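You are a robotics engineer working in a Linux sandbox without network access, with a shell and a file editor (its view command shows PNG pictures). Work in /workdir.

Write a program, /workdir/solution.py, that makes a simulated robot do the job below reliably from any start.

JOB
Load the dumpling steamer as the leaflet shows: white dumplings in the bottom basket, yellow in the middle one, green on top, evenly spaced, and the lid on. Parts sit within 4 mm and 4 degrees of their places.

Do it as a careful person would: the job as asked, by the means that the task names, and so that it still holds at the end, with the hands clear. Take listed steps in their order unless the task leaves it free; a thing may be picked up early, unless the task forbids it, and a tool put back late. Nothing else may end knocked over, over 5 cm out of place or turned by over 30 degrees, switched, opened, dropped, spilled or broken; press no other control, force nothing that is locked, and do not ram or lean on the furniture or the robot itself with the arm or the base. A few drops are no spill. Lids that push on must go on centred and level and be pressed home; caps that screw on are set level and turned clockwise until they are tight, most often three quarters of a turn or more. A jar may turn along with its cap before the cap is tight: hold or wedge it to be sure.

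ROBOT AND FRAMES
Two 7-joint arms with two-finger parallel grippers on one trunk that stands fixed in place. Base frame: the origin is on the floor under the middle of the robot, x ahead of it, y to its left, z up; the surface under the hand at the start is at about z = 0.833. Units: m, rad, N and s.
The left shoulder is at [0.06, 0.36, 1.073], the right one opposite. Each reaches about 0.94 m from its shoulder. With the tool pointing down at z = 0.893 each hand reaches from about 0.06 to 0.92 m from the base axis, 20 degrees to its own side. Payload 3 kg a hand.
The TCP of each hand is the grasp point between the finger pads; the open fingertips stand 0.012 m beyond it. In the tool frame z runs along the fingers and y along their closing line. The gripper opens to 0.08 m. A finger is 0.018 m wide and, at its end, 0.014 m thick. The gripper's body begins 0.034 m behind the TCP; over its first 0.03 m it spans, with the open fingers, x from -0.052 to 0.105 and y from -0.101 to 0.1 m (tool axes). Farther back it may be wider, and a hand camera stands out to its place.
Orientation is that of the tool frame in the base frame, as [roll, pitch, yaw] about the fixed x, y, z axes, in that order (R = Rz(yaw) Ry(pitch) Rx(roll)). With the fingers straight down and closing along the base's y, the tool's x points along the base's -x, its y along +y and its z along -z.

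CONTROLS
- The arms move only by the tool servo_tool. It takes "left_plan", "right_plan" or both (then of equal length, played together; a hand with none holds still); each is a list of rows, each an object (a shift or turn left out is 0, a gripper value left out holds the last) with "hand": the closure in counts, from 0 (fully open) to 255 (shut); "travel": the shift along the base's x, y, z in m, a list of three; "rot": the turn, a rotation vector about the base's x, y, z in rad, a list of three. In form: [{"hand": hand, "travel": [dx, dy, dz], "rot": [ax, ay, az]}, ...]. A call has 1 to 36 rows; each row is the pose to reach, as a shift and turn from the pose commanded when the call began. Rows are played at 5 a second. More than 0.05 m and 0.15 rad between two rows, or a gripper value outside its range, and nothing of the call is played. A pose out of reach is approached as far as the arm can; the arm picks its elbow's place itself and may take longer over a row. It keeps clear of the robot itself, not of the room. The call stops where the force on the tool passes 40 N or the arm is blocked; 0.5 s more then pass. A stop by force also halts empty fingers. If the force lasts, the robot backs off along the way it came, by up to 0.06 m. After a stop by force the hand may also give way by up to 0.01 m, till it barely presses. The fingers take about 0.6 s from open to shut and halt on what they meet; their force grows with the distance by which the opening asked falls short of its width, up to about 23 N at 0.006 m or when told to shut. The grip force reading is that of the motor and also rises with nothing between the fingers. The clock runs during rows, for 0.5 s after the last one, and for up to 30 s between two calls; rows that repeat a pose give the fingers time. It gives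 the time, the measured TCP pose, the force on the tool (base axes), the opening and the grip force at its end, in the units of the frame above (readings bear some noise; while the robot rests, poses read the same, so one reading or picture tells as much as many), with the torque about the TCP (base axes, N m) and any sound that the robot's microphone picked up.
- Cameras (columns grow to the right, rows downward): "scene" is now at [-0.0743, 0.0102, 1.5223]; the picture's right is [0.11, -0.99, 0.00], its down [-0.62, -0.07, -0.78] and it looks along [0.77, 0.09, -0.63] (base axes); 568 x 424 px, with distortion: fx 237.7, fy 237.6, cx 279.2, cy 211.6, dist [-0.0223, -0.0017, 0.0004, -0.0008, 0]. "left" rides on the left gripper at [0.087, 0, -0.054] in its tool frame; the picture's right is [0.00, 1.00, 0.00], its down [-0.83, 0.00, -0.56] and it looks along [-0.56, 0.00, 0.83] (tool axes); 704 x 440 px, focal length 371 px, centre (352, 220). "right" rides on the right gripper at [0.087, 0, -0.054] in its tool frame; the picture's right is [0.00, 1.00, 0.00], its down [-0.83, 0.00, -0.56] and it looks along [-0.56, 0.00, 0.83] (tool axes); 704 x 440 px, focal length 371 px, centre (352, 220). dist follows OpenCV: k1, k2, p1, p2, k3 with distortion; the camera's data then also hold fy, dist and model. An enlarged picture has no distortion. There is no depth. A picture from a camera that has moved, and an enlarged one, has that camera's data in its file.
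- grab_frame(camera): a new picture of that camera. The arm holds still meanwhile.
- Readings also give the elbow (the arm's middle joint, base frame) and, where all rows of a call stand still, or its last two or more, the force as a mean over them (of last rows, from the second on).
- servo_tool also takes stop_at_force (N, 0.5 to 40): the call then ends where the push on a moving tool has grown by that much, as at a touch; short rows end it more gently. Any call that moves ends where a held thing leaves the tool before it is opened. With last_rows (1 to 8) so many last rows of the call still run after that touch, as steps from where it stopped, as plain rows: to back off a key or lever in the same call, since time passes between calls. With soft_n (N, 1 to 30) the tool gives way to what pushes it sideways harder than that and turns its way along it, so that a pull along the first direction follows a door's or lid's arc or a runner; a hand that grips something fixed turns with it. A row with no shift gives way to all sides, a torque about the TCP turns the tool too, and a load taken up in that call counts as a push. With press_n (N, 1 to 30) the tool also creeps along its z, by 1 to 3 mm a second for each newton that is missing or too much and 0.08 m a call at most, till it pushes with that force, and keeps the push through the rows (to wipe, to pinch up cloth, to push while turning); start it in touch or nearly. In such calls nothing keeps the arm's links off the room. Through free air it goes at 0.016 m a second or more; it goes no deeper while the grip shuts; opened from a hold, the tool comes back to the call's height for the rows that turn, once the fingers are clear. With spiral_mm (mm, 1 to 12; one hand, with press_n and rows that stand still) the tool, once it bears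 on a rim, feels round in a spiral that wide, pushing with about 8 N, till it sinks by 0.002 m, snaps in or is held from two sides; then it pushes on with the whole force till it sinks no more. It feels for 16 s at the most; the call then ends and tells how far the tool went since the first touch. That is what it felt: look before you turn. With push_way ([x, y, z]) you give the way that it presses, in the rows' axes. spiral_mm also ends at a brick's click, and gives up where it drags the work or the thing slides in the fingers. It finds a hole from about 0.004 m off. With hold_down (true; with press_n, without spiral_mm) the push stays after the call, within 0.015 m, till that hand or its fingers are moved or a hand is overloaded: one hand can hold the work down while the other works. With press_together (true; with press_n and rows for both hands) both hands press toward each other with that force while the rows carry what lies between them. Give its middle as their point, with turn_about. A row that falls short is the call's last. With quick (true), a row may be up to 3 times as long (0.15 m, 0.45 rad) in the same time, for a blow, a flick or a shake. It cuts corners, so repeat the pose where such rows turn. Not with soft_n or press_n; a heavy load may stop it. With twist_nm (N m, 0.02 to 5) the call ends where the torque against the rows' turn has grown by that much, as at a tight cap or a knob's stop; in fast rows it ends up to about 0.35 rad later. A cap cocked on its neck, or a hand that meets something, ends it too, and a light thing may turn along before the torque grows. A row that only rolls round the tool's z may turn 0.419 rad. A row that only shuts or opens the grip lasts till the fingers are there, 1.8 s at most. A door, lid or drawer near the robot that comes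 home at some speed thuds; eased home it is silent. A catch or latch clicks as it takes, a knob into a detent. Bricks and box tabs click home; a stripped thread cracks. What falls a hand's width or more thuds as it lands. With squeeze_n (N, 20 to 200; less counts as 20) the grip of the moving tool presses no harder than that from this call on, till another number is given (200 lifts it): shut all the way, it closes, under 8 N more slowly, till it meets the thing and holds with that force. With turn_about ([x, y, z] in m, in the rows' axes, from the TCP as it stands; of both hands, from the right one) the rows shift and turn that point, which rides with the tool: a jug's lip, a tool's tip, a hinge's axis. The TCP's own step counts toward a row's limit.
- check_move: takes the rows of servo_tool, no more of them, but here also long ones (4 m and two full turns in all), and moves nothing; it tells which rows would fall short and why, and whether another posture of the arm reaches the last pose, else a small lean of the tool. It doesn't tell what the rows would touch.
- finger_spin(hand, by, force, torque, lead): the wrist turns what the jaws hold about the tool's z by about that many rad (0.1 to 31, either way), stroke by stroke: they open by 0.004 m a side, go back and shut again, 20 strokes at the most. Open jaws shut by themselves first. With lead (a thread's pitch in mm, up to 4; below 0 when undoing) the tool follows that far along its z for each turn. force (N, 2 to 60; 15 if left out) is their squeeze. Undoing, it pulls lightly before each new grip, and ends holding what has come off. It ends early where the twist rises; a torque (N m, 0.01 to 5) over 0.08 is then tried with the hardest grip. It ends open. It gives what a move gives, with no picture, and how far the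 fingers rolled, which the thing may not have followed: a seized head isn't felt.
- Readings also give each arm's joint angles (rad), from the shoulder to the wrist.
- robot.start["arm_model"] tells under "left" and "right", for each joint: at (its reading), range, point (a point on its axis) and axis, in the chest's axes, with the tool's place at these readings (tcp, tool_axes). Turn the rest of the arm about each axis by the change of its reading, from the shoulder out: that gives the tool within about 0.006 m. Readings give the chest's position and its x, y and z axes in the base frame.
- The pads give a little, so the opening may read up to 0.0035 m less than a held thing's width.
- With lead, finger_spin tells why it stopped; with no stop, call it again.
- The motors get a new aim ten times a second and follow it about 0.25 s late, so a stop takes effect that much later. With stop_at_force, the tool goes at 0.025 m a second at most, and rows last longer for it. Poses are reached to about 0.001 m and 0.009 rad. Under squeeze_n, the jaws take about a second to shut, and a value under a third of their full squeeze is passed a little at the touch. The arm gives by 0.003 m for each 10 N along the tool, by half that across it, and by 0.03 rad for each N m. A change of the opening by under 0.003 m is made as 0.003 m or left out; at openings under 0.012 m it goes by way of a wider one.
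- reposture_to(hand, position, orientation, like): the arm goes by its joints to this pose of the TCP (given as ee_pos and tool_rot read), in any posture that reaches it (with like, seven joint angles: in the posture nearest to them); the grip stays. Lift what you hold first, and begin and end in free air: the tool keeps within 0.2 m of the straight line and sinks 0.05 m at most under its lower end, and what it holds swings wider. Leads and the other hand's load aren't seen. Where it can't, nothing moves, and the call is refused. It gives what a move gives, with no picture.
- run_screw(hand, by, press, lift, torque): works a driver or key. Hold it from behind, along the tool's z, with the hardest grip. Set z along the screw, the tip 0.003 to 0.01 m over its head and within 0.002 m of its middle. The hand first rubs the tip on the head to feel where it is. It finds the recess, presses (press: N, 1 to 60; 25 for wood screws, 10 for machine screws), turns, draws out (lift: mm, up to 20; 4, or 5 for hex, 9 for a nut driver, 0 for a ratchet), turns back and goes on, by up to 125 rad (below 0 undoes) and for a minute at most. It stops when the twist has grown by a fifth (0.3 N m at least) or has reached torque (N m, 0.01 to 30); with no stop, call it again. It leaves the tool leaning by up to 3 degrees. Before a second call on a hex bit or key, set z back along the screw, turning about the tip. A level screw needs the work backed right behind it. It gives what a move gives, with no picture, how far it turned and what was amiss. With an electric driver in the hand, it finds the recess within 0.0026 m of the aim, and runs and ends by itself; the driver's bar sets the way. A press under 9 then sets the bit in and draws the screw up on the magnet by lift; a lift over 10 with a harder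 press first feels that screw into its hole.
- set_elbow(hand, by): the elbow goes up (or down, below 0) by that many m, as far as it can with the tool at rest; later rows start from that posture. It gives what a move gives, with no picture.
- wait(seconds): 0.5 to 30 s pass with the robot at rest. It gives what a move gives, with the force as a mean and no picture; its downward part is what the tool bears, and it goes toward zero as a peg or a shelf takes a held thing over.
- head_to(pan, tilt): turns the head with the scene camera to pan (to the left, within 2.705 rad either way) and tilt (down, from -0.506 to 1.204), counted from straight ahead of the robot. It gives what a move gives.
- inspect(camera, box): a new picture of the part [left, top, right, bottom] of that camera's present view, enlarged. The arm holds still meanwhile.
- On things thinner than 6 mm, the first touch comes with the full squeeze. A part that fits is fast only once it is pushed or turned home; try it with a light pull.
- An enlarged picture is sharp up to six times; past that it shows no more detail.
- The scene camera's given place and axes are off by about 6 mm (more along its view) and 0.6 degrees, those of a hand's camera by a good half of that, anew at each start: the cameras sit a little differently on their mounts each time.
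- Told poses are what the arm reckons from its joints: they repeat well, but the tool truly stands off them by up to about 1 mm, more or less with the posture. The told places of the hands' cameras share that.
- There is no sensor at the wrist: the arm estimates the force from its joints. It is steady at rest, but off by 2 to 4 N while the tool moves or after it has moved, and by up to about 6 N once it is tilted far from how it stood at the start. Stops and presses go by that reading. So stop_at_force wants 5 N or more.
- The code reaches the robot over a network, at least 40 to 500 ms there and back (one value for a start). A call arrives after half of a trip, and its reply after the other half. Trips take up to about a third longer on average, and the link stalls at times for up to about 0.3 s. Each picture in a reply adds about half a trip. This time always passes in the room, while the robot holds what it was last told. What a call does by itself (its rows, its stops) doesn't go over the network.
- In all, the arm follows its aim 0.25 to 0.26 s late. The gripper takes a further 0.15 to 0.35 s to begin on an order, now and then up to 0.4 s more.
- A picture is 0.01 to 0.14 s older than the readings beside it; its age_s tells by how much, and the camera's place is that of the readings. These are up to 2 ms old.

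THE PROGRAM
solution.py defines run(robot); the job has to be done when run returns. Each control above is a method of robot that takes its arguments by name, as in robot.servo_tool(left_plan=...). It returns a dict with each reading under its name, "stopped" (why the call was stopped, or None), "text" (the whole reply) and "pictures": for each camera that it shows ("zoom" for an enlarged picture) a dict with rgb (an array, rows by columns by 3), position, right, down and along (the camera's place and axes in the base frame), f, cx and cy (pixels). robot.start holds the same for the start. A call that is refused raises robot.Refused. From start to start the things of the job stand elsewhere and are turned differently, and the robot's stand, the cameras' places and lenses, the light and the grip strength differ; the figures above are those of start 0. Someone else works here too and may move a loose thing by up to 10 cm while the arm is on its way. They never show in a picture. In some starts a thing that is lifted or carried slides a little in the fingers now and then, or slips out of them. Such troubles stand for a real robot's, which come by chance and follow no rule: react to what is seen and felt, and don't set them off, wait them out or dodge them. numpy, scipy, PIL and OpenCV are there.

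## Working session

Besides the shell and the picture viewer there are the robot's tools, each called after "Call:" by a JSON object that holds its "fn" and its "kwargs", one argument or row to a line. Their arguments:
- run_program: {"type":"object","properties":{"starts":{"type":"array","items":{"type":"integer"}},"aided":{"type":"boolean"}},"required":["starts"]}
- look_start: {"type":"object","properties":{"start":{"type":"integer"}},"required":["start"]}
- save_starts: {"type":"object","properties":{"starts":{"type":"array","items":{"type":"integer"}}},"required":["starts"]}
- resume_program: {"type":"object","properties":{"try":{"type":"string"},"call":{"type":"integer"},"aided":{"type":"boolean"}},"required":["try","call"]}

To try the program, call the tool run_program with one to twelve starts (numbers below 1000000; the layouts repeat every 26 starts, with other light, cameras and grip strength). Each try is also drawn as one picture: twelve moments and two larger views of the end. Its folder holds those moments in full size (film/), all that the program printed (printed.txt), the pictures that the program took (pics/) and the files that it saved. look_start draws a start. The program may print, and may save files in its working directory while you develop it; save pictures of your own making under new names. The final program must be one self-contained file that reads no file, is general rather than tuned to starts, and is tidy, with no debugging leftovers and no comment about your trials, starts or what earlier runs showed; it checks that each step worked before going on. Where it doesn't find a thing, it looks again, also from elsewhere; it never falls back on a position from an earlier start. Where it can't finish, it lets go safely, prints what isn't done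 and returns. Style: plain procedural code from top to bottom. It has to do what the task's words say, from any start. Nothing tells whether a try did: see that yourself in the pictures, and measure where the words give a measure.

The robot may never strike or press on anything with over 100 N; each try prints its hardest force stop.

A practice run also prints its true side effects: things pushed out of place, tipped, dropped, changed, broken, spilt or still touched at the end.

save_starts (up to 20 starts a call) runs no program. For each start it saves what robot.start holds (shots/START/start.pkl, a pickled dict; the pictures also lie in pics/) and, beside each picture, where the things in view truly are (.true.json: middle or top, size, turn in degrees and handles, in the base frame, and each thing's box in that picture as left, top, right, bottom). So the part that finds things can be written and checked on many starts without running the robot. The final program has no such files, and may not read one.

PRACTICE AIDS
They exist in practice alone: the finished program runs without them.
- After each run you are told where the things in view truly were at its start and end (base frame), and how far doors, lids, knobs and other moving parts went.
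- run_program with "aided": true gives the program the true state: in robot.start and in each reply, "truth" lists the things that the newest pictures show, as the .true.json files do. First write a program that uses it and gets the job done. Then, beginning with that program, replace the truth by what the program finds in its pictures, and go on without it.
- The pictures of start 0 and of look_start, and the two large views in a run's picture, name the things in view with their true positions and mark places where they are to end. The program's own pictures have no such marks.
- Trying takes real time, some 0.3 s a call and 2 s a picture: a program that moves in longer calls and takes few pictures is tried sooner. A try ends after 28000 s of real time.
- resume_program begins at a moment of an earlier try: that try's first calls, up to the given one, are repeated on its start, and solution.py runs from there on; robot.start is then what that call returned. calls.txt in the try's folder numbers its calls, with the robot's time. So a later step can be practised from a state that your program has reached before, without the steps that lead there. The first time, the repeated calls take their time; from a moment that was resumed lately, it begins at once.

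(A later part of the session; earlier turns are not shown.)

```bash
cd /workdir && ls dev runs && wc -l dev/src.py && sed -n 1,420p dev/src.py
```

```text
dev:
data.py
dres.pkl
mounts.pkl
mounts2.pkl
plot.py
see.py
src.py
t1.py
t10.py
t11.py
t12.py
t13.py
t14.pkl
t14.py
t2.py
t3.py
t4.py
t5.py
t6.py
t7.py
t8.py
t9.py
views.pkl

runs:
002_start1
004_start0
005_start0
006_start0
007_start0
008_start0
008_start15
009_start0
009_start15
010_start15
010_start8
011_start15
012_start11
012_start25
012_start6
013_start1
013_start14
013_start21
013_start24
013_start4
013_start7
1041 dev/src.py
"""Loads the dumpling steamer as its leaflet shows.

On the pot go, in this order: a basket, three white dumplings, a basket, three yellow ones, a basket,
three green ones, and the lid. The hand cameras find each thing by fitting its known shape to the edges
in the picture. Each step is looked at afterwards and done again if it is not right.

A thing is a dict with its kind, centre and axis. The centre is the middle of the top rim of a pot,
basket or lid, and the middle of the widest ring (the waist) of a dumpling. Units: m, rad, N.
"""
import cv2
import numpy as np
from scipy.ndimage import maximum_filter
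from scipy.optimize import least_squares, linear_sum_assignment
from scipy.spatial.transform import Rotation

UP = np.array([0.0, 0.0, 1.0])
TABLE = 0.833

# The leaflet: the layers from below, and the dumplings' places, counted from the pot's handles.
COLOURS = ('white', 'yellow', 'green')
PLACE_ANGLES = np.radians([90, 210, 330])
PLACE_RADIUS = 0.034
PLACE_TOLERANCE = 0.0022

# The parts. Outlines are lists of (radius, height over the centre).
HEIGHT = {'pot': 0.070, 'basket': 0.056, 'lid': 0.025}
RIM = {'pot': [(0.0663, 0.0), (0.0718, 0.0)],
       'basket': [(0.0664, 0.0), (0.0722, -0.0003)],
       'lid': [(0.0665, 0.0), (0.0721, -0.0028)]}
LOWER_EDGE = [(0.0722, -0.0487)]
FOOT = 0.007
FLOOR = 0.041
KNOB = 0.012
GRAIN_FOLD = {'basket': 2, 'lid': 4}
DUMPLING = [(0.0152, -0.009), (0.0182, -0.005), (0.0191, 0.0), (0.0187, 0.004), (0.0173, 0.008),
            (0.0138, 0.012), (0.0056, 0.019)]
WAIST = 0.009
BOARD_HALF = 0.095
BOARD_THICKNESS = 0.008

# The robot.
SIDE = {'left': 1, 'right': -1}
SHOULDER = {'left': np.array([0.06, 0.36, 1.073]), 'right': np.array([0.06, -0.36, 1.073])}
ARM_LENGTH = 0.713
HAND_LENGTH = 0.2073
WRIST_OFFSET = 0.088
PAD_CORNER = np.array([0.0072, 0.0105, -0.0038])
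OPEN = {'dumpling': 0.046, 'release': 0.041, 'basket': 0.030, 'lid': 0.042}

# The grips that the planner chooses from; a depth is how far beyond the TCP the pads meet the waist.
YAWS = np.radians(np.arange(-180, 180, 5))
TILTS = np.radians([-44, -36, -29, -24, -20, -17, -14, -11, -8, -4, 0, 4, 8, 11, 14, 17, 22, 28])
DEPTHS = np.array([0.006, 0.0075, 0.009, 0.0105])


# ---------------------------------------------------------------- geometry

def turn(vector):
    vector = np.asarray(vector, float)
    return Rotation.from_rotvec(vector.reshape(-1, 3)).as_matrix().reshape(vector.shape + (3,))


def length(vector):
    return np.linalg.norm(vector, axis=-1)


def wrap(angle, period=2 * np.pi):
    return (angle + period / 2) % period - period / 2


def spokes(angles):
    return np.stack([np.cos(angles), np.sin(angles), 0 * angles], -1)


def circle(count):
    return spokes(np.linspace(0, 2 * np.pi, count, endpoint=False))


def leaning(axis):
    """The rotation that takes the vertical to axis by the shortest way."""
    hinge = np.cross(UP, axis)
    size = length(hinge)[..., None] + 1e-9
    return turn(hinge / size * np.arctan2(size, axis[..., 2:]))


def tool(yaw, tilt=0.0):
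    """Fingers down, the camera looking towards yaw; a positive tilt points the fingers that way too."""
    return turn(np.multiply.outer(yaw, UP)) @ turn(np.multiply.outer(np.pi - tilt, [0, 1, 0]))


def apart(a, b):
    return length((a - b)[..., :2])


# ---------------------------------------------------------------- pictures

def make_view(picture, mount):
    """A picture with its camera's corrected place and the slopes of its brightness and colour."""
    axes = np.column_stack([picture['right'], picture['down'], picture['along']])
    rgb = picture['rgb'].astype(np.float32)
    smooth = cv2.GaussianBlur(rgb, (0, 0), 0.8)
    log = np.log(smooth + 12)
    neutral = (smooth.max(-1) < 245) & (smooth.min(-1) > 70) & (np.ptp(log, axis=-1) < 0.3)
    detail = smooth @ np.float32([[0.58, 2, 1], [0.58, 0, -2], [0.58, -2, 1]])
    detail[..., 1:] = cv2.GaussianBlur(detail[..., 1:], (0, 0), 0.8)
    detail -= 0.7 * cv2.GaussianBlur(detail, (0, 0), 3.5)
    level = 8 * (cv2.GaussianBlur(rgb.mean(-1), (0, 0), 10)[..., None] + 12)
    return {'eye': picture['position'] + axes @ mount[:3], 'axes': axes @ turn(mount[3:]), 'f': picture['f'],
            'middle': np.array([picture['cx'], picture['cy']]) - 0.5, 'rgb': rgb,
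            'log': log - np.median(log[neutral] if neutral.any() else log[-1], 0),
            'du': cv2.Sobel(detail, cv2.CV_32F, 1, 0) / level, 'dv': cv2.Sobel(detail, cv2.CV_32F, 0, 1) / level}


def project(view, points):
    local = (points - view['eye']) @ view['axes']
    return view['middle'] + view['f'] * local[..., :2] / np.maximum(local[..., 2:], 1e-3)


def on_plane(view, pixels, point, normal=UP):
    flat = (pixels - view['middle']) / view['f']
    ray = np.concatenate([flat, np.ones_like(flat[..., :1])], -1) @ view['axes'].T
    return view['eye'] + ray * (((point - view['eye']) @ normal) / (ray @ normal))[..., None]


def sample(image, pixels):
    pixels = pixels.astype(np.float32)
    return cv2.remap(image, pixels[..., 0], pixels[..., 1], cv2.INTER_LINEAR, borderMode=cv2.BORDER_REPLICATE)


def in_picture(view, pixels, margin=2):
    return np.all((pixels > margin) & (pixels < np.array(view['rgb'].shape[1::-1]) - 1 - margin), -1)


def level_grid(centre, half, step):
    ticks = np.arange(-round(half / step), round(half / step) + 1) * step
    return centre + np.stack(np.meshgrid(ticks, ticks, [0.0], indexing='ij'), -1)[:, :, 0]


def edge_directions(view, grid, faint=0.03):
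    """The edge direction at each point of a level grid, as exp(2i angle), fading where the edge is faint."""
    pixels = project(view, grid)
    flat = cv2.GaussianBlur(sample(view['log'], pixels), (0, 0), 0.7)
    slope = (cv2.Sobel(flat, cv2.CV_32F, 0, 1) + 1j * cv2.Sobel(flat, cv2.CV_32F, 1, 0)) / 8
    return (slope ** 2).sum(-1) / ((abs(slope) ** 2).sum(-1) + faint ** 2) * in_picture(view, pixels)


def edge_strength(view, points, tangents):
    pixels = project(view, points)
    along = project(view, points + 1e-4 * tangents) - pixels
    along /= length(along)[..., None] + 1e-12
    slope = sample(view['du'], pixels) * along[..., 1:] - sample(view['dv'], pixels) * along[..., :1]
    return length(slope) * in_picture(view, pixels)


def peaks(grid, score, least, spacing):
    chosen = (score == maximum_filter(score, spacing)) & (score > least)
    return grid[chosen][np.argsort(-score[chosen])]


def colour_of(view, points):
    r, g, b = np.median(sample(view['log'], project(view, points).reshape(1, -1, 2))[0], 0)
    if r - g < -0.1 and g - b > 0.25:
        return 'green'
    if (g - b) - 1.3 * (r - g) > 0.29 and g > -0.6:
        return 'yellow'
    if r - b > 0.3:
        return 'bamboo'
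    return 'white' if g > 0.25 or (g > -0.35 and r - b > 0.05) else 'grey'


def find_mount(picture, position, rotation, opening):
    """How the camera sits on its mount, from where the seams between pads and fingers appear; or None."""
    view = make_view(picture, np.zeros(6))
    run = np.linspace(0.0015, 0.013, 14)[:, None]
    seams = PAD_CORNER + [0, opening / 2, 0] + np.array([run * [0, 0, 1], run * [-1, 0, 0]])
    seams = position + np.concatenate([seams, seams * [1, -1, 1]]) @ rotation.T
    local = (seams - view['eye']) @ view['axes']
    along = project(view, seams[:, -1]) - project(view, seams[:, 0])
    outward = along[:, ::-1] * [1, -1] / length(along)[:, None]
    outward = np.repeat(outward * np.sign(outward[:, :1] * local[:, :1, 0]), len(run), 0)
    mount = np.zeros(6)
    for spacing, count, blur in ((0.0012, 14, 3.0), (0.0004, 5, 1.5), (0.0001, 5, 1.0)):
        ticks = np.arange(-count, count + 1) * spacing
        rolls = [0] if count > 5 else np.arange(-3, 4) * spacing * 8
        trials = mount + np.stack(np.meshgrid(ticks, ticks, ticks, [0], [0], rolls), -1).reshape(-1, 6)
        moved = (local.reshape(-1, 3) - trials[:, None, :3]) @ turn(trials[:, 3:])
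        pixels = view['middle'] + view['f'] * moved[..., :2] / moved[..., 2:]
        grey = cv2.GaussianBlur(view['rgb'].mean(-1) / 255, (0, 0), blur)
        step = sample(grey, pixels + blur * outward) - sample(grey, pixels - blur * outward)
        contrast = np.sqrt(step.clip(0).reshape(len(trials), 4, -1).mean(-1)).mean(-1)
        mount = trials[contrast.argmax()]
    return mount if contrast.max() > 0.3 else None


# ---------------------------------------------------------------- pot, baskets, lid and board in a picture

def fit_ring(view, kind, centre, slack, held=False):
    """Fits a rim to the edges near it. slack: how far (x, y, z, lean about x, lean about y) may be off."""
    start = pose = np.r_[centre, 0.0, 0.0]
    groups = [RIM[kind], LOWER_EDGE] if held and kind == 'basket' else [RIM[kind]]
    for width in (0.004, 0.0025, 0.0015):
        frame = turn(np.r_[pose[3:], 0])
        out, axis = circle(120) @ frame.T, frame[:, 2]
        shifts = np.linspace(-width, width, 61)
        seen = []
        for group in groups:
            edges = [pose[:3] + height * axis + out[:, None] * (radius + shifts)[:, None] for radius, height in group]
            power = np.mean([np.sqrt(edge_strength(view, edge, np.cross(axis, out)[:, None])) for edge in edges], 0)
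            best = power.argmax(1)
            good = (best > 0) & (best < len(shifts) - 1) & (power.max(1) > 0.11)
            if group is LOWER_EDGE:
                good &= out @ (view['eye'] - pose[:3]) > 0.078
            seen.append([project(view, edge[good, best[good]]) for edge in edges])
        if len(seen[0][0]) < 15:
            return {'kind': kind, 'centre': centre, 'axis': UP, 'support': 0.0}

        def misses(trial):
            axis = turn(np.r_[trial[3:], 0])[:, 2]
            gaps = []
            for group, pixels in zip(groups, seen):
                middles = [trial[:3] + height * axis for _, height in group]
                gaps.append(np.mean([length(on_plane(view, p, m, axis) - m) - radius
                                     for p, m, (radius, _) in zip(pixels, middles, group)], 0))
            gaps = np.concatenate(gaps) / 0.0005
            return np.r_[gaps / np.sqrt(1 + gaps ** 2), (trial - start) / slack]
        fit = least_squares(misses, pose, x_scale=0.001, max_nfev=30)
        pose = fit.x
    return {'kind': kind, 'centre': pose[:3], 'axis': turn(np.r_[pose[3:], 0])[:, 2],
            'support': np.sum(abs(fit.fun[:-5]) < 0.77) / 120}


def find_grain(view, ring):
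    """The direction of a basket's slats or a lid's weave, and how plain it is."""
    basket = ring['kind'] == 'basket'
    grid = level_grid(ring['centre'] - basket * FLOOR * UP, 0.06, 0.0006)
    radius = apart(grid, ring['centre'])
    through = apart(on_plane(view, project(view, grid), ring['centre']), ring['centre'])
    edges = edge_directions(view, grid, 0.02)[(radius < 0.054) & (through < 0.06) & (basket | (radius > 0.025))]
    total = -edges.sum() if basket else (edges ** 2).sum()
    weight = (abs(edges) if basket else abs(edges) ** 2).sum()
    return np.angle(total) / GRAIN_FOLD[ring['kind']], abs(total) / (weight + 50)


def find_rings(view, kind, centre, half, lean=1e-4):
    """All rims of that kind at about the height of centre and within half of it, the plainest first."""
    step = 0.0015
    grid = level_grid(centre, half + 0.075, step)
    edges = edge_directions(view, grid)
    spot = level_grid(np.zeros(3), 0.075, step) @ [1, 1j, 0]
    band = np.exp(2j * np.angle(spot)) * (abs(abs(spot) - 0.069) < 0.0045)
    score = sum(cv2.filter2D(part(edges), -1, part(band), borderType=cv2.BORDER_CONSTANT)
                for part in (np.real, np.imag)) / abs(band).sum()
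    rings = []
    for guess in peaks(grid, score * (abs(grid - centre).max(-1) < half), 0.3, 15)[:8]:
        if (colour_of(view, guess + 0.069 * circle(40)) in ('white', 'grey')) != (kind == 'pot'):
            continue
        ring = fit_ring(view, kind, guess, [0.02, 0.02, 0.005, lean, lean])
        if ring['support'] < 0.4 or abs(ring['centre'][2] - centre[2]) > 0.008:
            continue
        ring['grain'], plain = find_grain(view, ring) if kind in GRAIN_FOLD else (0.0, 1.0)
        if plain > 0.45:
            rings.append(ring)
    rings.sort(key=lambda ring: -ring['support'])
    return [ring for i, ring in enumerate(rings) if all(apart(ring['centre'], r['centre']) > 0.1 for r in rings[:i])]


def find_handles(view, pot):
    """The direction of the pot's handles, or None."""
    corners = np.array([(0.073, 0.0203), (0.087, 0.0185), (0.0915, 0.013), (0.0915, -0.013), (0.087, -0.0185),
                        (0.073, -0.0203)]) @ [1, 1j]
    along = np.repeat(np.diff(corners)[::2], 10)
    wire = np.repeat(corners[::2], 10) + along * np.tile(np.linspace(0, 1, 10), 3)
    wire = wire + 1j * along / abs(along) * np.linspace(-0.003, 0.003, 7)[:, None]
    angles = np.radians(np.arange(-90, 270, 0.25))
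    points, tangents = [np.exp(1j * angles)[:, None] * flat.ravel() for flat in (wire, along + 0 * wire)]
    power = edge_strength(view, pot['centre'] + np.dstack([points.real, points.imag, 0 * points.real - 0.019]),
                          np.dstack([tangents.real, tangents.imag, 0 * tangents.real]) / abs(tangents)[..., None])
    score = (power / (power + 0.04)).mean(1).reshape(2, -1).sum(0)
    return angles[score.argmax()] if score.max() > 1.4 * np.median(score) else None


def find_board(view, near):
    """The dark square board within 0.15 m of a point, as its centre and direction; or None."""
    step = 0.0025
    grid = level_grid(np.r_[near[:2], TABLE + BOARD_THICKNESS], 0.3, step)
    pixels = project(view, grid)
    dark = -sample(view['log'], pixels)[..., 1].clip(-0.6, -0.1) * in_picture(view, pixels)
    spot = level_grid(np.zeros(3), 0.15, step) @ [1, 1j, 0]
    best, board = 0.22, None
    for angle in np.radians(np.arange(0, 90, 2)):
        local = spot * np.exp(-1j * angle)
        inside = BOARD_HALF - np.maximum(abs(local.real), abs(local.imag))
        rim = np.sign(inside) * (abs(inside) < 0.008)
        score = cv2.filter2D(dark, -1, rim / (rim > 0).sum(), borderType=cv2.BORDER_CONSTANT)
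        score *= apart(grid, near) < 0.15
        if score.max() > best:
            best, board = score.max(), {'centre': grid.reshape(-1, 3)[score.argmax()], 'angle': angle}
    return board


# ---------------------------------------------------------------- dumplings in a picture

def fit_outline(views, centre, axis, slack):
    """Fits a dumpling's outline to the edges in one or more views; gives its centre and the share that fits."""
    normals = circle(60)[:, :2]
    body = np.concatenate([radius * circle(60) + height * UP for radius, height in DUMPLING]) @ leaning(axis).T
    start = centre
    for width in (0.004, 0.002, 0.0012):
        seen = []
        for view in views:
            scale = view['f'] / ((centre - view['eye']) @ view['axes'][:, 2])
            outline = body[(project(view, centre + body) @ normals.T).argmax(0)]
            shifts = np.linspace(-1, 1, 41) * max(width * scale, 2)
            pixels = project(view, centre + outline)[:, None] + normals[:, None] * shifts[:, None]
            slope = sample(view['du'], pixels) * normals[:, None, :1] + sample(view['dv'], pixels) * normals[:, None, 1:]
            power = length(slope) * in_picture(view, pixels)
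            best = power.argmax(1)
            good = (best > 0) & (best < len(shifts) - 1) & (power.max(1) > 0.012)
            seen.append((view, outline[good], pixels[good, best[good]], normals[good] / scale))

        def misses(trial):
            gaps = np.concatenate([((project(view, trial + outline) - pixels) * normal).sum(1)
                                   for view, outline, pixels, normal in seen]) / 0.0006
            return np.r_[gaps / np.sqrt(1 + gaps ** 2), (trial - start) / slack]
        fit = least_squares(misses, centre, x_scale=0.001, max_nfev=30)
        centre = fit.x
    return centre, np.sum(abs(fit.fun[:-3]) < 0.75) / (60 * len(views))


def find_crown(view, middle):
    """The axis round which the picture looks most like a flat crown with pleats that run away from it."""
    best = (view['eye'] - middle) / length(view['eye'] - middle)
    for spacing, half in ((0.06, 1.32), (0.015, 0.06)):
        leans = level_grid(np.zeros(3), half, spacing).reshape(-1, 3)
        axes = turn(leans[length(leans) < 1.35])[:, :, 2] @ leaning(best).T
        out = circle(36) @ leaning(axes).transpose(0, 2, 1)
        round_about, downhill = np.cross(axes[:, None], out), out - 0.6 * axes[:, None]

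        def edges(radius, height, tangents):
            power = edge_strength(view, middle + radius * out + height * axes[:, None], tangents)
            return (power / (power + 0.02)).mean(1)
        score = np.maximum(edges(0.005, 0.0162, round_about), edges(0.0055, 0.0156, round_about))
        score -= (edges(0.0025, 0.0165, round_about) + edges(0.0025, 0.0165, out)) / 2
        for radius, height in ((0.008, 0.013), (0.0105, 0.0115)):
            score += (edges(radius, height, downhill) - edges(radius, height, round_about)) / 2
        best = axes[score.argmax()]
    return best, score.max()


def measure_dumpling(view, dumpling, height_slack=0.006):
    """Adds the axis to a dumpling that is seen from near, and fits its centre anew."""
    centre, axis = dumpling['centre'], UP
    for _ in range(2):
        middle = centre + 0.0025 * axis
        axis, crown = find_crown(view, middle)
        axis = UP if axis[2] > np.cos(0.16) else axis
        centre, support = fit_outline([view], middle - 0.0025 * axis, axis, [0.01, 0.01, height_slack])
    dumpling.update(centre=centre, axis=axis, support=support, crown=crown, view=view)


def colour_of_dumpling(view, centre):
    return colour_of(view, centre + level_grid(np.zeros(3), 0.008, 0.002) @ view['axes'].T)


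def find_dumplings(view, centre, half, height_slack=0.006, least=0.5):
    """All dumplings whose waist is at about the height of centre and within half of it."""
    step = 0.0015 if half > 0.2 else 0.001
    grid = level_grid(centre + 0.003 * UP, half + 0.03, step)
    edges = edge_directions(view, grid)
    edges = cv2.GaussianBlur(np.dstack([edges.real, edges.imag]), (0, 0), 0.0007 / step)
    away = (grid - view['eye']) @ [1, 1j, 0] / (view['eye'][2] - centre[2])
    long, wide = np.hypot(0.0185, 0.0135 * abs(away)) / step, 0.0185 / step
    away /= abs(away) + 1e-9
    index = np.tensordot([1, 1j], np.indices(away.shape), 1)
    score = 0
    for cos, sin, _ in circle(24):
        spot = index + away * (long * cos + 1j * wide * sin)
        normal = away * (cos / long + 1j * sin / wide)
        score += (sample(edges, np.dstack([spot.imag, spot.real])) @ [1, 1j] * (abs(normal) / normal) ** 2).real / 24
    dumplings = []
    for guess in peaks(grid, score * in_picture(view, project(view, grid), 12), least, int(0.03 / step)):
        colour = colour_of_dumpling(view, guess)
        if colour in COLOURS:
            waist, support = fit_outline([view], guess - 0.003 * UP, UP, [0.01, 0.01, height_slack])
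            if support > 0.4:
                dumplings.append({'kind': colour, 'centre': waist, 'axis': UP, 'support': support})
    return dumplings


# ---------------------------------------------------------------- reach and clearance

def pose(job, hand):
    readings = job['readings']
    return np.array(readings[hand + '_ee_pos']), Rotation.from_euler('xyz', readings[hand + '_tool_rot']).as_matrix()


def wrist(hand, position, rotation):
    """The place of the wrist joint, from the shoulder."""
    fingers = rotation[..., 2]
    behind = position - HAND_LENGTH * fingers - SHOULDER[hand]
    across = behind - (behind * fingers).sum(-1, keepdims=True) * fingers
    return behind - WRIST_OFFSET * across / length(across)[..., None]


def bearing(hand, position):
    return np.angle((position - SHOULDER[hand]) @ [1, 1j, 0])


def wrist_turn(hand, position, rotation):
    """How far the last joint is from the middle of its range."""
    yaw = np.arctan2(-rotation[..., 0, 1], rotation[..., 1, 1])
    return wrap(yaw - bearing(hand, position) + SIDE[hand] * np.pi / 4)


def reach_to_spare(hand, position, rotation):
    spare = ARM_LENGTH - length(wrist(hand, position, rotation))
    return np.where(abs(wrist_turn(hand, position, rotation)) < 2.55, spare, -1.0)


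def pull_in(hand, position, rotation):
```

```bash
cd /workdir && sed -n 420,900p dev/src.py
```

```text
def pull_in(hand, position, rotation):
    """The position, drawn level towards the shoulder as far as it is out of reach."""
    for _ in range(4):
        excess = (length(wrist(hand, position, rotation)) - ARM_LENGTH).clip(0)
        position = position - excess[..., None] * spokes(bearing(hand, position))
    return position


def hand_points(opening):
    """Points of the hand in the tool frame, each with a radius round it."""
    points = [(x, side * (opening / 2 + np.interp(z, [-0.022, -0.004], [0.026, 0.0145])), z, 0)
              for side in (-1, 1) for z in (0.012, 0.004, -0.004, -0.01, -0.016, -0.022, -0.028, -0.034)
              for x in np.array([-1, 0, 1]) * np.interp(z, [-0.022, 0.004, 0.012], [0.0105, 0.009, 0.008])]
    points += [(x, side * opening / 2, 0.012, 0) for side in (-1, 1) for x in (-0.008, 0.008)]
    points += [(x, y, -0.034, 0) for x in (-0.022, 0.022) for y in np.linspace(-0.104, 0.104, 31)]
    points += [(x, y, z, 0) for x in (-0.033, 0.033) for y in np.linspace(-0.104, 0.104, 11) for z in (-0.05, -0.1)]
    points += [(x, y, -0.044, 0) for x in np.linspace(-0.052, -0.028, 5) for y in (-0.017, 0.017)]
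    points += [(x, y, np.interp(x, [0.071, 0.096, 0.109], [-0.0635, -0.049, -0.07]), 0)
               for x in np.r_[np.linspace(0.04, 0.096, 10), 0.103, 0.109] for y in (-0.0125, 0.0125)]
    points += [(0, 0, z, 0.055) for z in (-0.14, -0.18, -0.22)]
    return np.array(points)


def obstacles(job, skip):
    """What stands on the table, as upright tubes: x, y, inner radius, outer radius, top."""
    tubes = []
    for thing in job['things'] + job['inside'] + job['stack'][-1:]:
        x, y, z = thing['centre']
        if thing is skip:
            continue
        if thing['kind'] in COLOURS:
            tubes.append((x, y, -1, 0.019, z + 0.019))
        elif thing['kind'] == 'lid':
            tubes += [(x, y, -1, 0.073, z), (x, y, -1, 0.012, z + 0.018)]
        else:
            tubes += [(x, y, 0.066, 0.073, z), (x, y, -1, 0.07, z - FLOOR - 0.003)]
    for pot in job['stack'][:1]:
        tubes += [(*(pot['centre'] + side * 0.075 * spokes(job['handles']))[:2], -1, 0.025, TABLE + 0.055)
                  for side in (-1, 1)]
    return tubes


def inside_board(job, points):
    """How far points lie within the board's outline; below zero outside it."""
    if job['board'] is None:
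        return np.full(points.shape[:-1], -1.0)
    local = (points - job['board']['centre']) @ turn(job['board']['angle'] * UP)
    return BOARD_HALF - abs(local[..., :2]).max(-1)


def clearance(job, hand, positions, rotations, opening, target=None):
    """The least distance from hand, forearm and load to anything but the target, for each of many poses.

    With a target, the hand also keeps out of the unknown space behind it and behind the pot.
    """
    local = np.vstack([hand_points(opening)] + job['load'])
    joint = SHOULDER[hand] + wrist(hand, positions, rotations)
    forearm = joint[:, None] - np.array([0, 0.08, 0.16, 0.24])[:, None] * spokes(bearing(hand, joint))[:, None]
    points = np.concatenate([positions[:, None] + local[:, :3] @ rotations.transpose(0, 2, 1), forearm], 1)
    points, radii = points.astype(np.float32), np.r_[local[:, 3], [0.07] * 4].astype(np.float32)
    bottoms = points[..., 2] - radii
    lowest = bottoms.min(0)
    low = lowest < TABLE + 0.05
    above_board = np.maximum(bottoms[:, low] - TABLE - BOARD_THICKNESS + 0.003, -inside_board(job, points[:, low]) - 0.002)
    least = np.minimum(bottoms.min(1) - TABLE + 0.003, above_board.min(1, initial=1))
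    for x, y, inner, outer, top in obstacles(job, target):
        low = lowest < top + 0.03
        if low.any() and apart(positions, np.array([x, y, 0])).min() < (0.22 if top < TABLE + 0.08 else 0.6):
            radius = np.hypot(points[:, low, 0] - x, points[:, low, 1] - y)
            beside = np.maximum(radius - outer, inner - radius) - radii[low]
            least = np.minimum(least, np.maximum(beside, bottoms[:, low] - top).min(1))
    if target is not None:
        back = max([target['centre'][0] + 0.085] + [pot['centre'][0] + 0.17 for pot in job['stack'][:1]])
        least = np.minimum(least, back - (points[..., 0] + radii).max(1))
    return least


def merit(job, hand, positions, rotations, opening, target, room):
    """How good poses are: their clearance up to room, and some reach to spare; -inf where they can't be used."""
    spare = reach_to_spare(hand, positions, rotations)
    usable = spare > 0
    free = np.full(spare.shape, -1.0)
    for rise in (0.0, 0.02, 0.045):
        if usable.any():
            raised = pull_in(hand, positions[usable] + rise * UP, rotations[usable])
            gap = clearance(job, hand, raised, rotations[usable], opening, target)
            free[usable] = gap if rise == 0 else np.minimum(gap, free[usable])
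            usable &= (free > 0.0008) & (spare < 0.02)
    twist = abs(wrist_turn(hand, positions, rotations) - SIDE[hand] * np.pi / 4)
    return np.where(free > 0.0008, free.clip(0, room) - room + 0.15 * (spare.clip(0, 0.02) - 0.02) - 0.0001 * twist, -np.inf)


# ---------------------------------------------------------------- moving

def leg(hand, start, end, step):
    """Poses from start to end, all within reach, with the last joint turning the way that its range allows."""
    (p0, r0), (p1, r1) = start, end
    swing = wrist_turn(hand, p1, r1) + bearing(hand, p1) - wrist_turn(hand, p0, r0) - bearing(hand, p0)
    rest = Rotation.from_matrix(turn(-swing * UP) @ r1 @ r0.T).as_rotvec()
    count = int(max(length(p1 - p0) / step, np.hypot(swing, length(rest)) / 0.11)) + 1
    shares = np.arange(1, count + 1)[:, None] / count
    rotations = turn(shares * swing * UP) @ turn(shares * rest) @ r0
    return pull_in(hand, p0 + shares * (p1 - p0), rotations), rotations


def move(job, hand, position, rotation, step=0.03, **options):
    """One straight move, taken up again where only a change of the grip cut it short. True if it got there."""
    for _ in range(8):
        here, facing = pose(job, hand)
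        positions, rotations = leg(hand, (here, facing), (position, rotation), step)
        rows = [{'travel': (p - here).tolist(), 'rot': Rotation.from_matrix(r @ facing.T).as_rotvec().tolist()}
                for p, r in zip(positions[:26], rotations)]
        job['readings'] = job['robot'].servo_tool(**{hand + '_plan': rows}, **options)
        stopped = job['readings']['stopped']
        if ('held thing' not in stopped) if stopped else len(rows) == len(positions):
            break
    here, facing = pose(job, hand)
    return length(here - positions[-1]) < 0.005 and length(Rotation.from_matrix(facing @ rotation.T).as_rotvec()) < 0.05


def travel(job, hand, position, rotation):
    """Up, across at the lowest height that clears everything, and down. The other hand makes way first."""
    for other in job['busy'] - {hand}:
        park(job, other)
    job['busy'] = {hand}
    start = pose(job, hand)
    for height in np.arange(max(start[0][2], position[2]), max(start[0][2], position[2], 1.24) + 0.01, 0.015):
        rise, across = [(pull_in(hand, np.r_[p[:2], height], r), r) for p, r in (start, (position, rotation))]
        if clearance(job, hand, *leg(hand, rise, across, 0.015), job['readings'][hand + '_opening']).min() > 0.018:
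            break
    step = 0.02 if job['load'] else 0.04
    stops = [rise] * (height > start[0][2] + 0.003) + [across] * (height > position[2] + 0.003) + [(position, rotation)]
    return all(move(job, hand, *stop, step) for stop in stops)


def park(job, hand):
    job['busy'] = {hand}
    travel(job, hand, np.array([0.48, SIDE[hand] * 0.47, 1.17]), tool(0.0))
    job['busy'] = set()


def lower(job, hand, position, rotation):
    """Feels its way down to a pose, and gives the height that it stopped short by."""
    for _ in range(3):
        before = pose(job, hand)[0][2]
        move(job, hand, position, rotation, 0.005, stop_at_force=6)
        height = pose(job, hand)[0][2]
        if height - position[2] < 0.002 or before - height < 0.001:
            break
    return height - position[2]


def lift(job, hand, height):
    here, facing = pose(job, hand)
    return move(job, hand, here + height * UP, facing, 0.01)


def set_opening(job, hand, width):
    job['readings'] = job['robot'].servo_tool(**{hand + '_plan': [{'hand': 255 * (1 - width / 0.08)}]})
    return job['readings'][hand + '_opening']


# ---------------------------------------------------------------- looking

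def look(job, hand):
    return make_view(job['robot'].grab_frame(camera=hand)['pictures'][hand], job['mounts'][hand])


def calibrate(job, hand):
    for _ in range(3):
        picture = job['robot'].grab_frame(camera=hand)['pictures'][hand]
        job['mounts'][hand] = find_mount(picture, *pose(job, hand), job['readings'][hand + '_opening'])
        if job['mounts'][hand] is not None:
            return True
        here, facing = pose(job, hand)
        move(job, hand, here + 0.02 * UP, turn(0.4 * UP) @ facing)
    return False


def look_at(job, hand, thing, distance, attempt=0):
    """A near view of a thing from as straight above as the arm allows; later attempts look from the side."""
    yaws, tilts = np.meshgrid(YAWS[::2], np.linspace(-0.7, 0.3, 11))
    rotations = tool(yaws.ravel(), tilts.ravel())
    sights = rotations @ [-np.sin(0.43), 0, np.cos(0.43)]
    positions = thing['centre'] - distance * sights - rotations @ [0.087, 0, -0.054]
    steep = 0.45 if attempt or thing['kind'] == 'pot' else 0.15
    swing = wrist_turn(hand, positions, rotations) - wrist_turn(hand, *pose(job, hand))
    score = merit(job, hand, positions, rotations, 0.08, {'centre': thing['centre']}, 0.025)
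    score -= 0.02 * abs(np.arccos(-sights[:, 2]) - steep) + 0.002 * abs(abs(swing) - min(attempt, 2))
    best = score.argmax()
    if np.isfinite(score[best]):
        travel(job, hand, positions[best], rotations[best])
    return look(job, hand)


def behind_stack(job, view, point):
    for top in job['stack'][-1:]:
        rise = min(1, (top['centre'][2] - point[2]) / (view['eye'][2] - point[2]))
        return apart(point + np.linspace(0, rise, 30)[:, None] * (view['eye'] - point), top['centre']).min() < 0.08
    return False


def notice(job, view, kinds):
    """Brings the list of loose things up to date with what a view shows of those kinds."""
    middle = on_plane(view, view['middle'], TABLE * UP) * [1, 1, 0]
    half = min(0.38, view['eye'][2] - TABLE)
    found = find_dumplings(view, middle + (TABLE + WAIST + 0.005) * UP, half) if 'white' in kinds else []
    for kind in set(kinds) & set(HEIGHT):
        found += find_rings(view, kind, middle + (TABLE + HEIGHT[kind]) * UP, half)
    found = [thing for thing in found if not behind_stack(job, view, thing['centre'])
             and all(apart(thing['centre'], spot) > 0.012 for spot in job['mistakes'])]
    for thing in job['things']:
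        pixel = project(view, thing['centre'])
        margin = view['f'] * (0.03 if thing['kind'] in COLOURS else 0.085) / length(thing['centre'] - view['eye'])
        plain = (in_picture(view, pixel, margin) and pixel[1] + margin < 330 and thing['kind'] in kinds
                 and abs(thing['centre'] - middle)[:2].max() < half and not behind_stack(job, view, thing['centre']))
        if not plain and all(apart(thing['centre'], new['centre']) > 0.025 for new in found):
            found.append(thing)
    job['things'] = found


def loose(job, kind):
    return [thing for thing in job['things'] if thing['kind'] == kind]


def nearest(things, point, within):
    things = [thing for thing in things if apart(thing['centre'], point) < within]
    return min(things, key=lambda thing: apart(thing['centre'], point), default=None)


def survey(job, kind, wanted):
    """Looks over the table, from one place after another, till it knows of as many things of a kind as wanted."""
    middle = job['stack'][0]['centre'][1] if job['stack'] else 0.0
    hands = ('left', 'right') if kind in ('pot', 'basket') else ('right', 'left')
    for x, aside, yaw in ((0.6, 0.2, 0.0), (0.5, 0.03, 0.0), (0.66, 0.36, 0.5), (0.6, 0.33, -0.5)):
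        for hand in hands:
            travel(job, hand, np.array([x, middle + SIDE[hand] * aside, 1.17]), tool(-SIDE[hand] * yaw))
            view = look(job, hand)
            notice(job, view, COLOURS + ('basket', 'lid') + ('pot',) * (not job['stack']))
            dumplings = [thing['centre'] for thing in job['things'] if thing['kind'] in COLOURS]
            if hand == 'right' and dumplings:
                job['board'] = find_board(view, np.median(dumplings, 0)) or job['board']
            if len(loose(job, kind)) >= wanted:
                return True
    return bool(loose(job, kind))


def look_closely(job, hand, thing):
    """Looks at a loose thing from near, and gives it as it is now; None if it isn't there."""
    dumpling = thing['kind'] in COLOURS
    for attempt in range(2):
        view = look_at(job, hand, thing, 0.16 if dumpling else 0.22, attempt)
        notice(job, view, COLOURS + (() if dumpling else (thing['kind'],)))
        found = nearest(loose(job, thing['kind']), thing['centre'], 0.03)
        if found is not None and found is not thing:
            if dumpling:
                measure_dumpling(view, found)
            if found['support'] > 0.6:
                return found
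    job['things'] = [other for other in job['things'] if apart(other['centre'], thing['centre']) > 0.03]
    return None


def look_at_stack(job, hand, kind=None):
    """Measures the stack's top anew, with what lies in it. Given a kind, takes a new part of it as the top."""
    for attempt in range(4):
        top = job['stack'][-1]
        raised = {'kind': kind, 'centre': top['centre'] + (HEIGHT[kind] - FOOT) * UP} if kind else None
        view = look_at(job, hand, raised or top, 0.2 + 0.04 * (attempt > 1), attempt)
        for expected in [raised] * bool(kind) + [top]:
            rings = find_rings(view, expected['kind'], expected['centre'], 0.12, 0.05)
            if rings and rings[0]['support'] > 0.6:
                if expected is top:
                    shift = (rings[0]['centre'] - top['centre']) * [1, 1, 0]
                    for part in job['stack']:
                        part['centre'] = part['centre'] + shift
                else:
                    job['stack'].append(rings[0])
                job['inside'] = []
                if expected['kind'] == 'basket':
                    waist = job['stack'][-1]['centre'] + (WAIST - FLOOR) * UP
                    found = find_dumplings(view, waist, 0.055, 0.0005, 0.35)
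                    job['inside'] = [d for d in found if apart(d['centre'], waist) < 0.055]
                    for dumpling in job['inside']:
                        measure_dumpling(view, dumpling, 0.0005)
                return view
    return None


def find_pot(job):
    for attempt in range(3):
        if not survey(job, 'pot', 1):
            return False
        pot = max(loose(job, 'pot'), key=lambda thing: thing['support'])
        hand = 'left' if pot['centre'][1] > -0.1 else 'right'
        view = look_at(job, hand, pot, 0.26, attempt)
        job['things'] = [thing for thing in job['things'] if thing['kind'] != 'pot']
        for pot in find_rings(view, 'pot', pot['centre'], 0.1)[:1]:
            job['handles'] = find_handles(view, pot)
            if job['handles'] is not None:
                pot['centre'][2] = TABLE + HEIGHT['pot']
                job['stack'] = [pot]
                return True
    return False


# ---------------------------------------------------------------- baskets and lid

def part_grips(part):
    """The grips on a part, in its own frame: a basket by its wall, the lid by its knob."""
    if part['kind'] == 'basket':
        yaws, tilts, sides = (a.ravel() for a in np.meshgrid(YAWS, np.radians([0, -7, 7, -14, 14]), [-1, 1]))
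        rotations = tool(yaws, tilts)
        return 0.069 * sides[:, None] * rotations[..., 1] - 0.018 * UP - 0.004 * rotations[..., 2], rotations, tilts
    yaws, tilts = (a.ravel() for a in np.meshgrid(YAWS, np.radians([-50, -44, -37, -30, -20, 0, 20])))
    rotations = tool(yaws, tilts)
    return KNOB * UP - 0.0065 * rotations[..., 2], rotations, tilts / 3


def seat_of(job, kind):
    """Where the next part belongs: on the top rim, as near to the pot's axis as its play allows."""
    top, pot = job['stack'][-1]['centre'], job['stack'][0]['centre']
    return top + ((pot - top) * [1, 1, 0]).clip(-0.0007, 0.0007) + (HEIGHT[kind] - FOOT) * UP


def plan_part(job, parts):
    """The best part, hand, grip and turn; a part that can't be turned into line at once is turned part of the way."""
    best, plan = -np.inf, None
    for part in parts:
        kind, period = part['kind'], 2 * np.pi / GRAIN_FOLD[part['kind']]
        offsets, rotations, tilts = part_grips(part)
        seat, lean = seat_of(job, kind), leaning(part['axis'])
        needed = wrap(job['handles'] - part['grain'] - 0.3, period) + 0.3
        for hand in SIDE:
            picks = merit(job, hand, part['centre'] + offsets @ lean.T, lean @ rotations, OPEN[kind], part, 0.015)
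            usable = np.flatnonzero(np.isfinite(picks))
            for angle in (needed, needed - np.sign(needed) * period, needed / 2, 0.0) if len(usable) else ():
                spin = turn(angle * UP)
                puts = merit(job, hand, seat + offsets[usable] @ spin.T, spin @ rotations[usable], OPEN[kind],
                             {'centre': seat}, 0.015)
                score = picks[usable] + puts - 0.01 * abs(tilts[usable]) - 0.002 * abs(angle - needed)
                score -= 0.1 * abs(wrap(angle - needed, period)) + 0.05 * apart(part['centre'], seat * [0.8, 1, 1])
                if score.max() > best:
                    best, i = score.max(), usable[score.argmax()]
                    plan = {'hand': hand, 'part': part, 'offset': offsets[i], 'rotation': rotations[i], 'spin': spin}
    return plan


def held_part(job, hand, kind, grip):
    """The centre and axis of the held part in the tool frame, or None. grip: where they are expected."""
    here, facing = pose(job, hand)
    view = look(job, hand)
    fits = [fit_ring(view, kind, here + facing @ grip[0] - sag * UP, [0.003, 0.003, 0.004, 0.04, 0.04], True)
            for sag in (0.0, 0.004, 0.009)]
    ring = max(fits, key=lambda fit: fit['support'])
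    if ring['support'] < 0.2 or job['readings'][hand + '_opening'] < 0.0025:
        return None
    return facing.T @ (ring['centre'] - here), facing.T @ ring['axis']


def let_go(job, hand, width):
    set_opening(job, hand, width)
    job['load'] = []
    lift(job, hand, 0.05)


def carry_part(job, plan):
    """Takes a basket or the lid and seats it on the stack; one that won't seat goes back where it was."""
    hand, part, kind = plan['hand'], plan['part'], plan['part']['kind']
    lean = leaning(part['axis'])
    position, rotation = part['centre'] + lean @ plan['offset'], lean @ plan['rotation']
    set_opening(job, hand, OPEN[kind])
    if not travel(job, hand, position + 0.07 * UP, rotation):
        return
    rings = find_rings(look(job, hand), kind, part['centre'], 0.02, 0.05 if part['axis'][2] < 0.9995 else 1e-4)
    if not rings or apart(rings[0]['centre'], part['centre']) > 0.005:
        return
    position = position + (rings[0]['centre'] - part['centre']) * [1, 1, 0]
    move(job, hand, position + 0.035 * UP, rotation, 0.015)
    if lower(job, hand, position, rotation) > 0.004 or not 0.0025 < set_opening(job, hand, 0.0) < 0.028:
        let_go(job, hand, OPEN[kind])
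        return
    origin = pose(job, hand)
    grip = (-plan['rotation'].T @ plan['offset'], plan['rotation'].T @ UP)
    job['things'] = [thing for thing in job['things'] if thing is not part]
    job['load'] = [np.r_[grip[0] + (0.075 - HEIGHT[kind]) * grip[1], 0.075]]
    lift(job, hand, 0.02)
    seat, rotation = seat_of(job, kind), plan['spin'] @ plan['rotation']
    travel(job, hand, seat - rotation @ grip[0] + 0.025 * UP, rotation)
    for _ in range(3):
        grip = held_part(job, hand, kind, grip)
        if grip is None:
            break
        rotation = leaning(rotation @ grip[1]).T @ rotation
        position = seat - rotation @ grip[0]
        move(job, hand, position + 0.014 * UP, rotation, 0.01)
        if lower(job, hand, position - 0.0015 * UP, rotation) < 0.0045:
            let_go(job, hand, OPEN[kind])
            return
        lift(job, hand, 0.018)
    if job['readings'][hand + '_opening'] > 0.0025:
        travel(job, hand, origin[0] + 0.025 * UP, origin[1])
        lower(job, hand, origin[0] - 0.002 * UP, origin[1])
    let_go(job, hand, OPEN[kind])


def seated(job):
    """Whether the top part sits centred, level and right down on the one below."""
    below, top = job['stack'][-2:]
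    rise = top['centre'][2] - below['centre'][2] - (HEIGHT[top['kind']] - FOOT)
    return (abs(rise) < 0.0025 and top['axis'][2] > np.cos(0.04) and apart(top['centre'], below['centre']) < 0.0045)


def stack_part(job, kind):
    """Puts a basket or the lid on the stack, with its slats or weave in line with the handles."""
    count = len(job['stack']) + 1
    for attempt in range(7):
        if len(job['stack']) == count:
            top = job['stack'][-1]
            in_line = abs(wrap(top['grain'] - job['handles'], 2 * np.pi / GRAIN_FOLD[kind])) < 0.045
            if seated(job) and (in_line or attempt > 4):
                top['centre'][2] = job['stack'][-2]['centre'][2] + HEIGHT[kind] - FOOT
                return True
            job['stack'].pop()
            job['inside'] = []
            plan = plan_part(job, [top])
        else:
            plan = survey(job, kind, 1) and plan_part(job, loose(job, kind))
            if plan:
                look_at_stack(job, plan['hand'])
                part = look_closely(job, plan['hand'], plan['part'])
                plan = part and plan_part(job, [part])
        if plan:
            carry_part(job, plan)
        if look_at_stack(job, plan['hand'] if plan else 'left', kind) is None:
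            return False
    return len(job['stack']) == count and seated(job)


# ---------------------------------------------------------------- dumplings

def dumpling_grips(job, hand, dumpling, opening):
    """For each tilt to the dumpling's axis and each depth of grip: the merit and rotation of the best yaw."""
    yaws, tilts, depths = np.meshgrid(YAWS, TILTS, DEPTHS, indexing='ij')
    rotations = leaning(dumpling['axis']) @ tool(yaws, tilts)
    positions = dumpling['centre'] - depths[..., None] * rotations[..., 2]
    level = (abs(rotations[..., 2, 1]) < 0.1) & (rotations[..., 2, 2] < -0.55)
    score = np.full(yaws.shape, -np.inf)
    score[level] = merit(job, hand, positions[level], rotations[level], opening, dumpling, 0.005)
    score -= 0.01 * abs(rotations[..., 2, 1]) + 0.001 * abs(tilts) + 0.15 * depths
    best = score.argmax(0)
    return score.max(0), np.take_along_axis(rotations, best[None, :, :, None, None], 0)[0]


def best_carry(picks, puts):
    """The best grip that does for taking up and for putting down: merit, both rotations, depth."""
    both = picks[0] + puts[0]
    best = np.unravel_index(both.argmax(), both.shape)
    return {'merit': both[best], 'pick': picks[1][best], 'put': puts[1][best], 'depth': DEPTHS[best[1]]}


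def places(job):
    """The three places in the top basket, as dumplings' centres."""
    top, pot = job['stack'][-1]['centre'], job['stack'][0]['centre']
    middle = top + (pot - top) * [0.5, 0.5, 0] + (WAIST - FLOOR) * UP
    return middle + PLACE_RADIUS * spokes(job['handles'] + PLACE_ANGLES)


def resting_spots(job, dumpling):
    """Free flat spots among the things on the table that both hands come near to, on the board if possible."""
    pot = job['stack'][0]['centre']
    spots = level_grid(pot * [1, 1, 0], 0.3, 0.01).reshape(-1, 3)
    inside = inside_board(job, spots)
    spots[:, 2] = TABLE + WAIST + BOARD_THICKNESS * (inside > 0)
    room = np.min([apart(spots, np.array([x, y, 0])) - outer for x, y, _, outer, _ in obstacles(job, None)], 0)
    stretch = np.max([apart(spots, shoulder) for shoulder in SHOULDER.values()], 0)
    score = room.clip(0, 0.075) - (stretch - 0.72).clip(0) + 0.03 * (inside > 0) - 0.1 * apart(spots, dumpling['centre'])
    score[(room < 0.04) | ((inside < 0.024) & (inside > -0.045)) | (spots[:, 0] < job['front'] + 0.02)] = -np.inf
    chosen = []
    while len(chosen) < 6 and np.isfinite(score.max()):
        chosen.append(spots[score.argmax()])
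```

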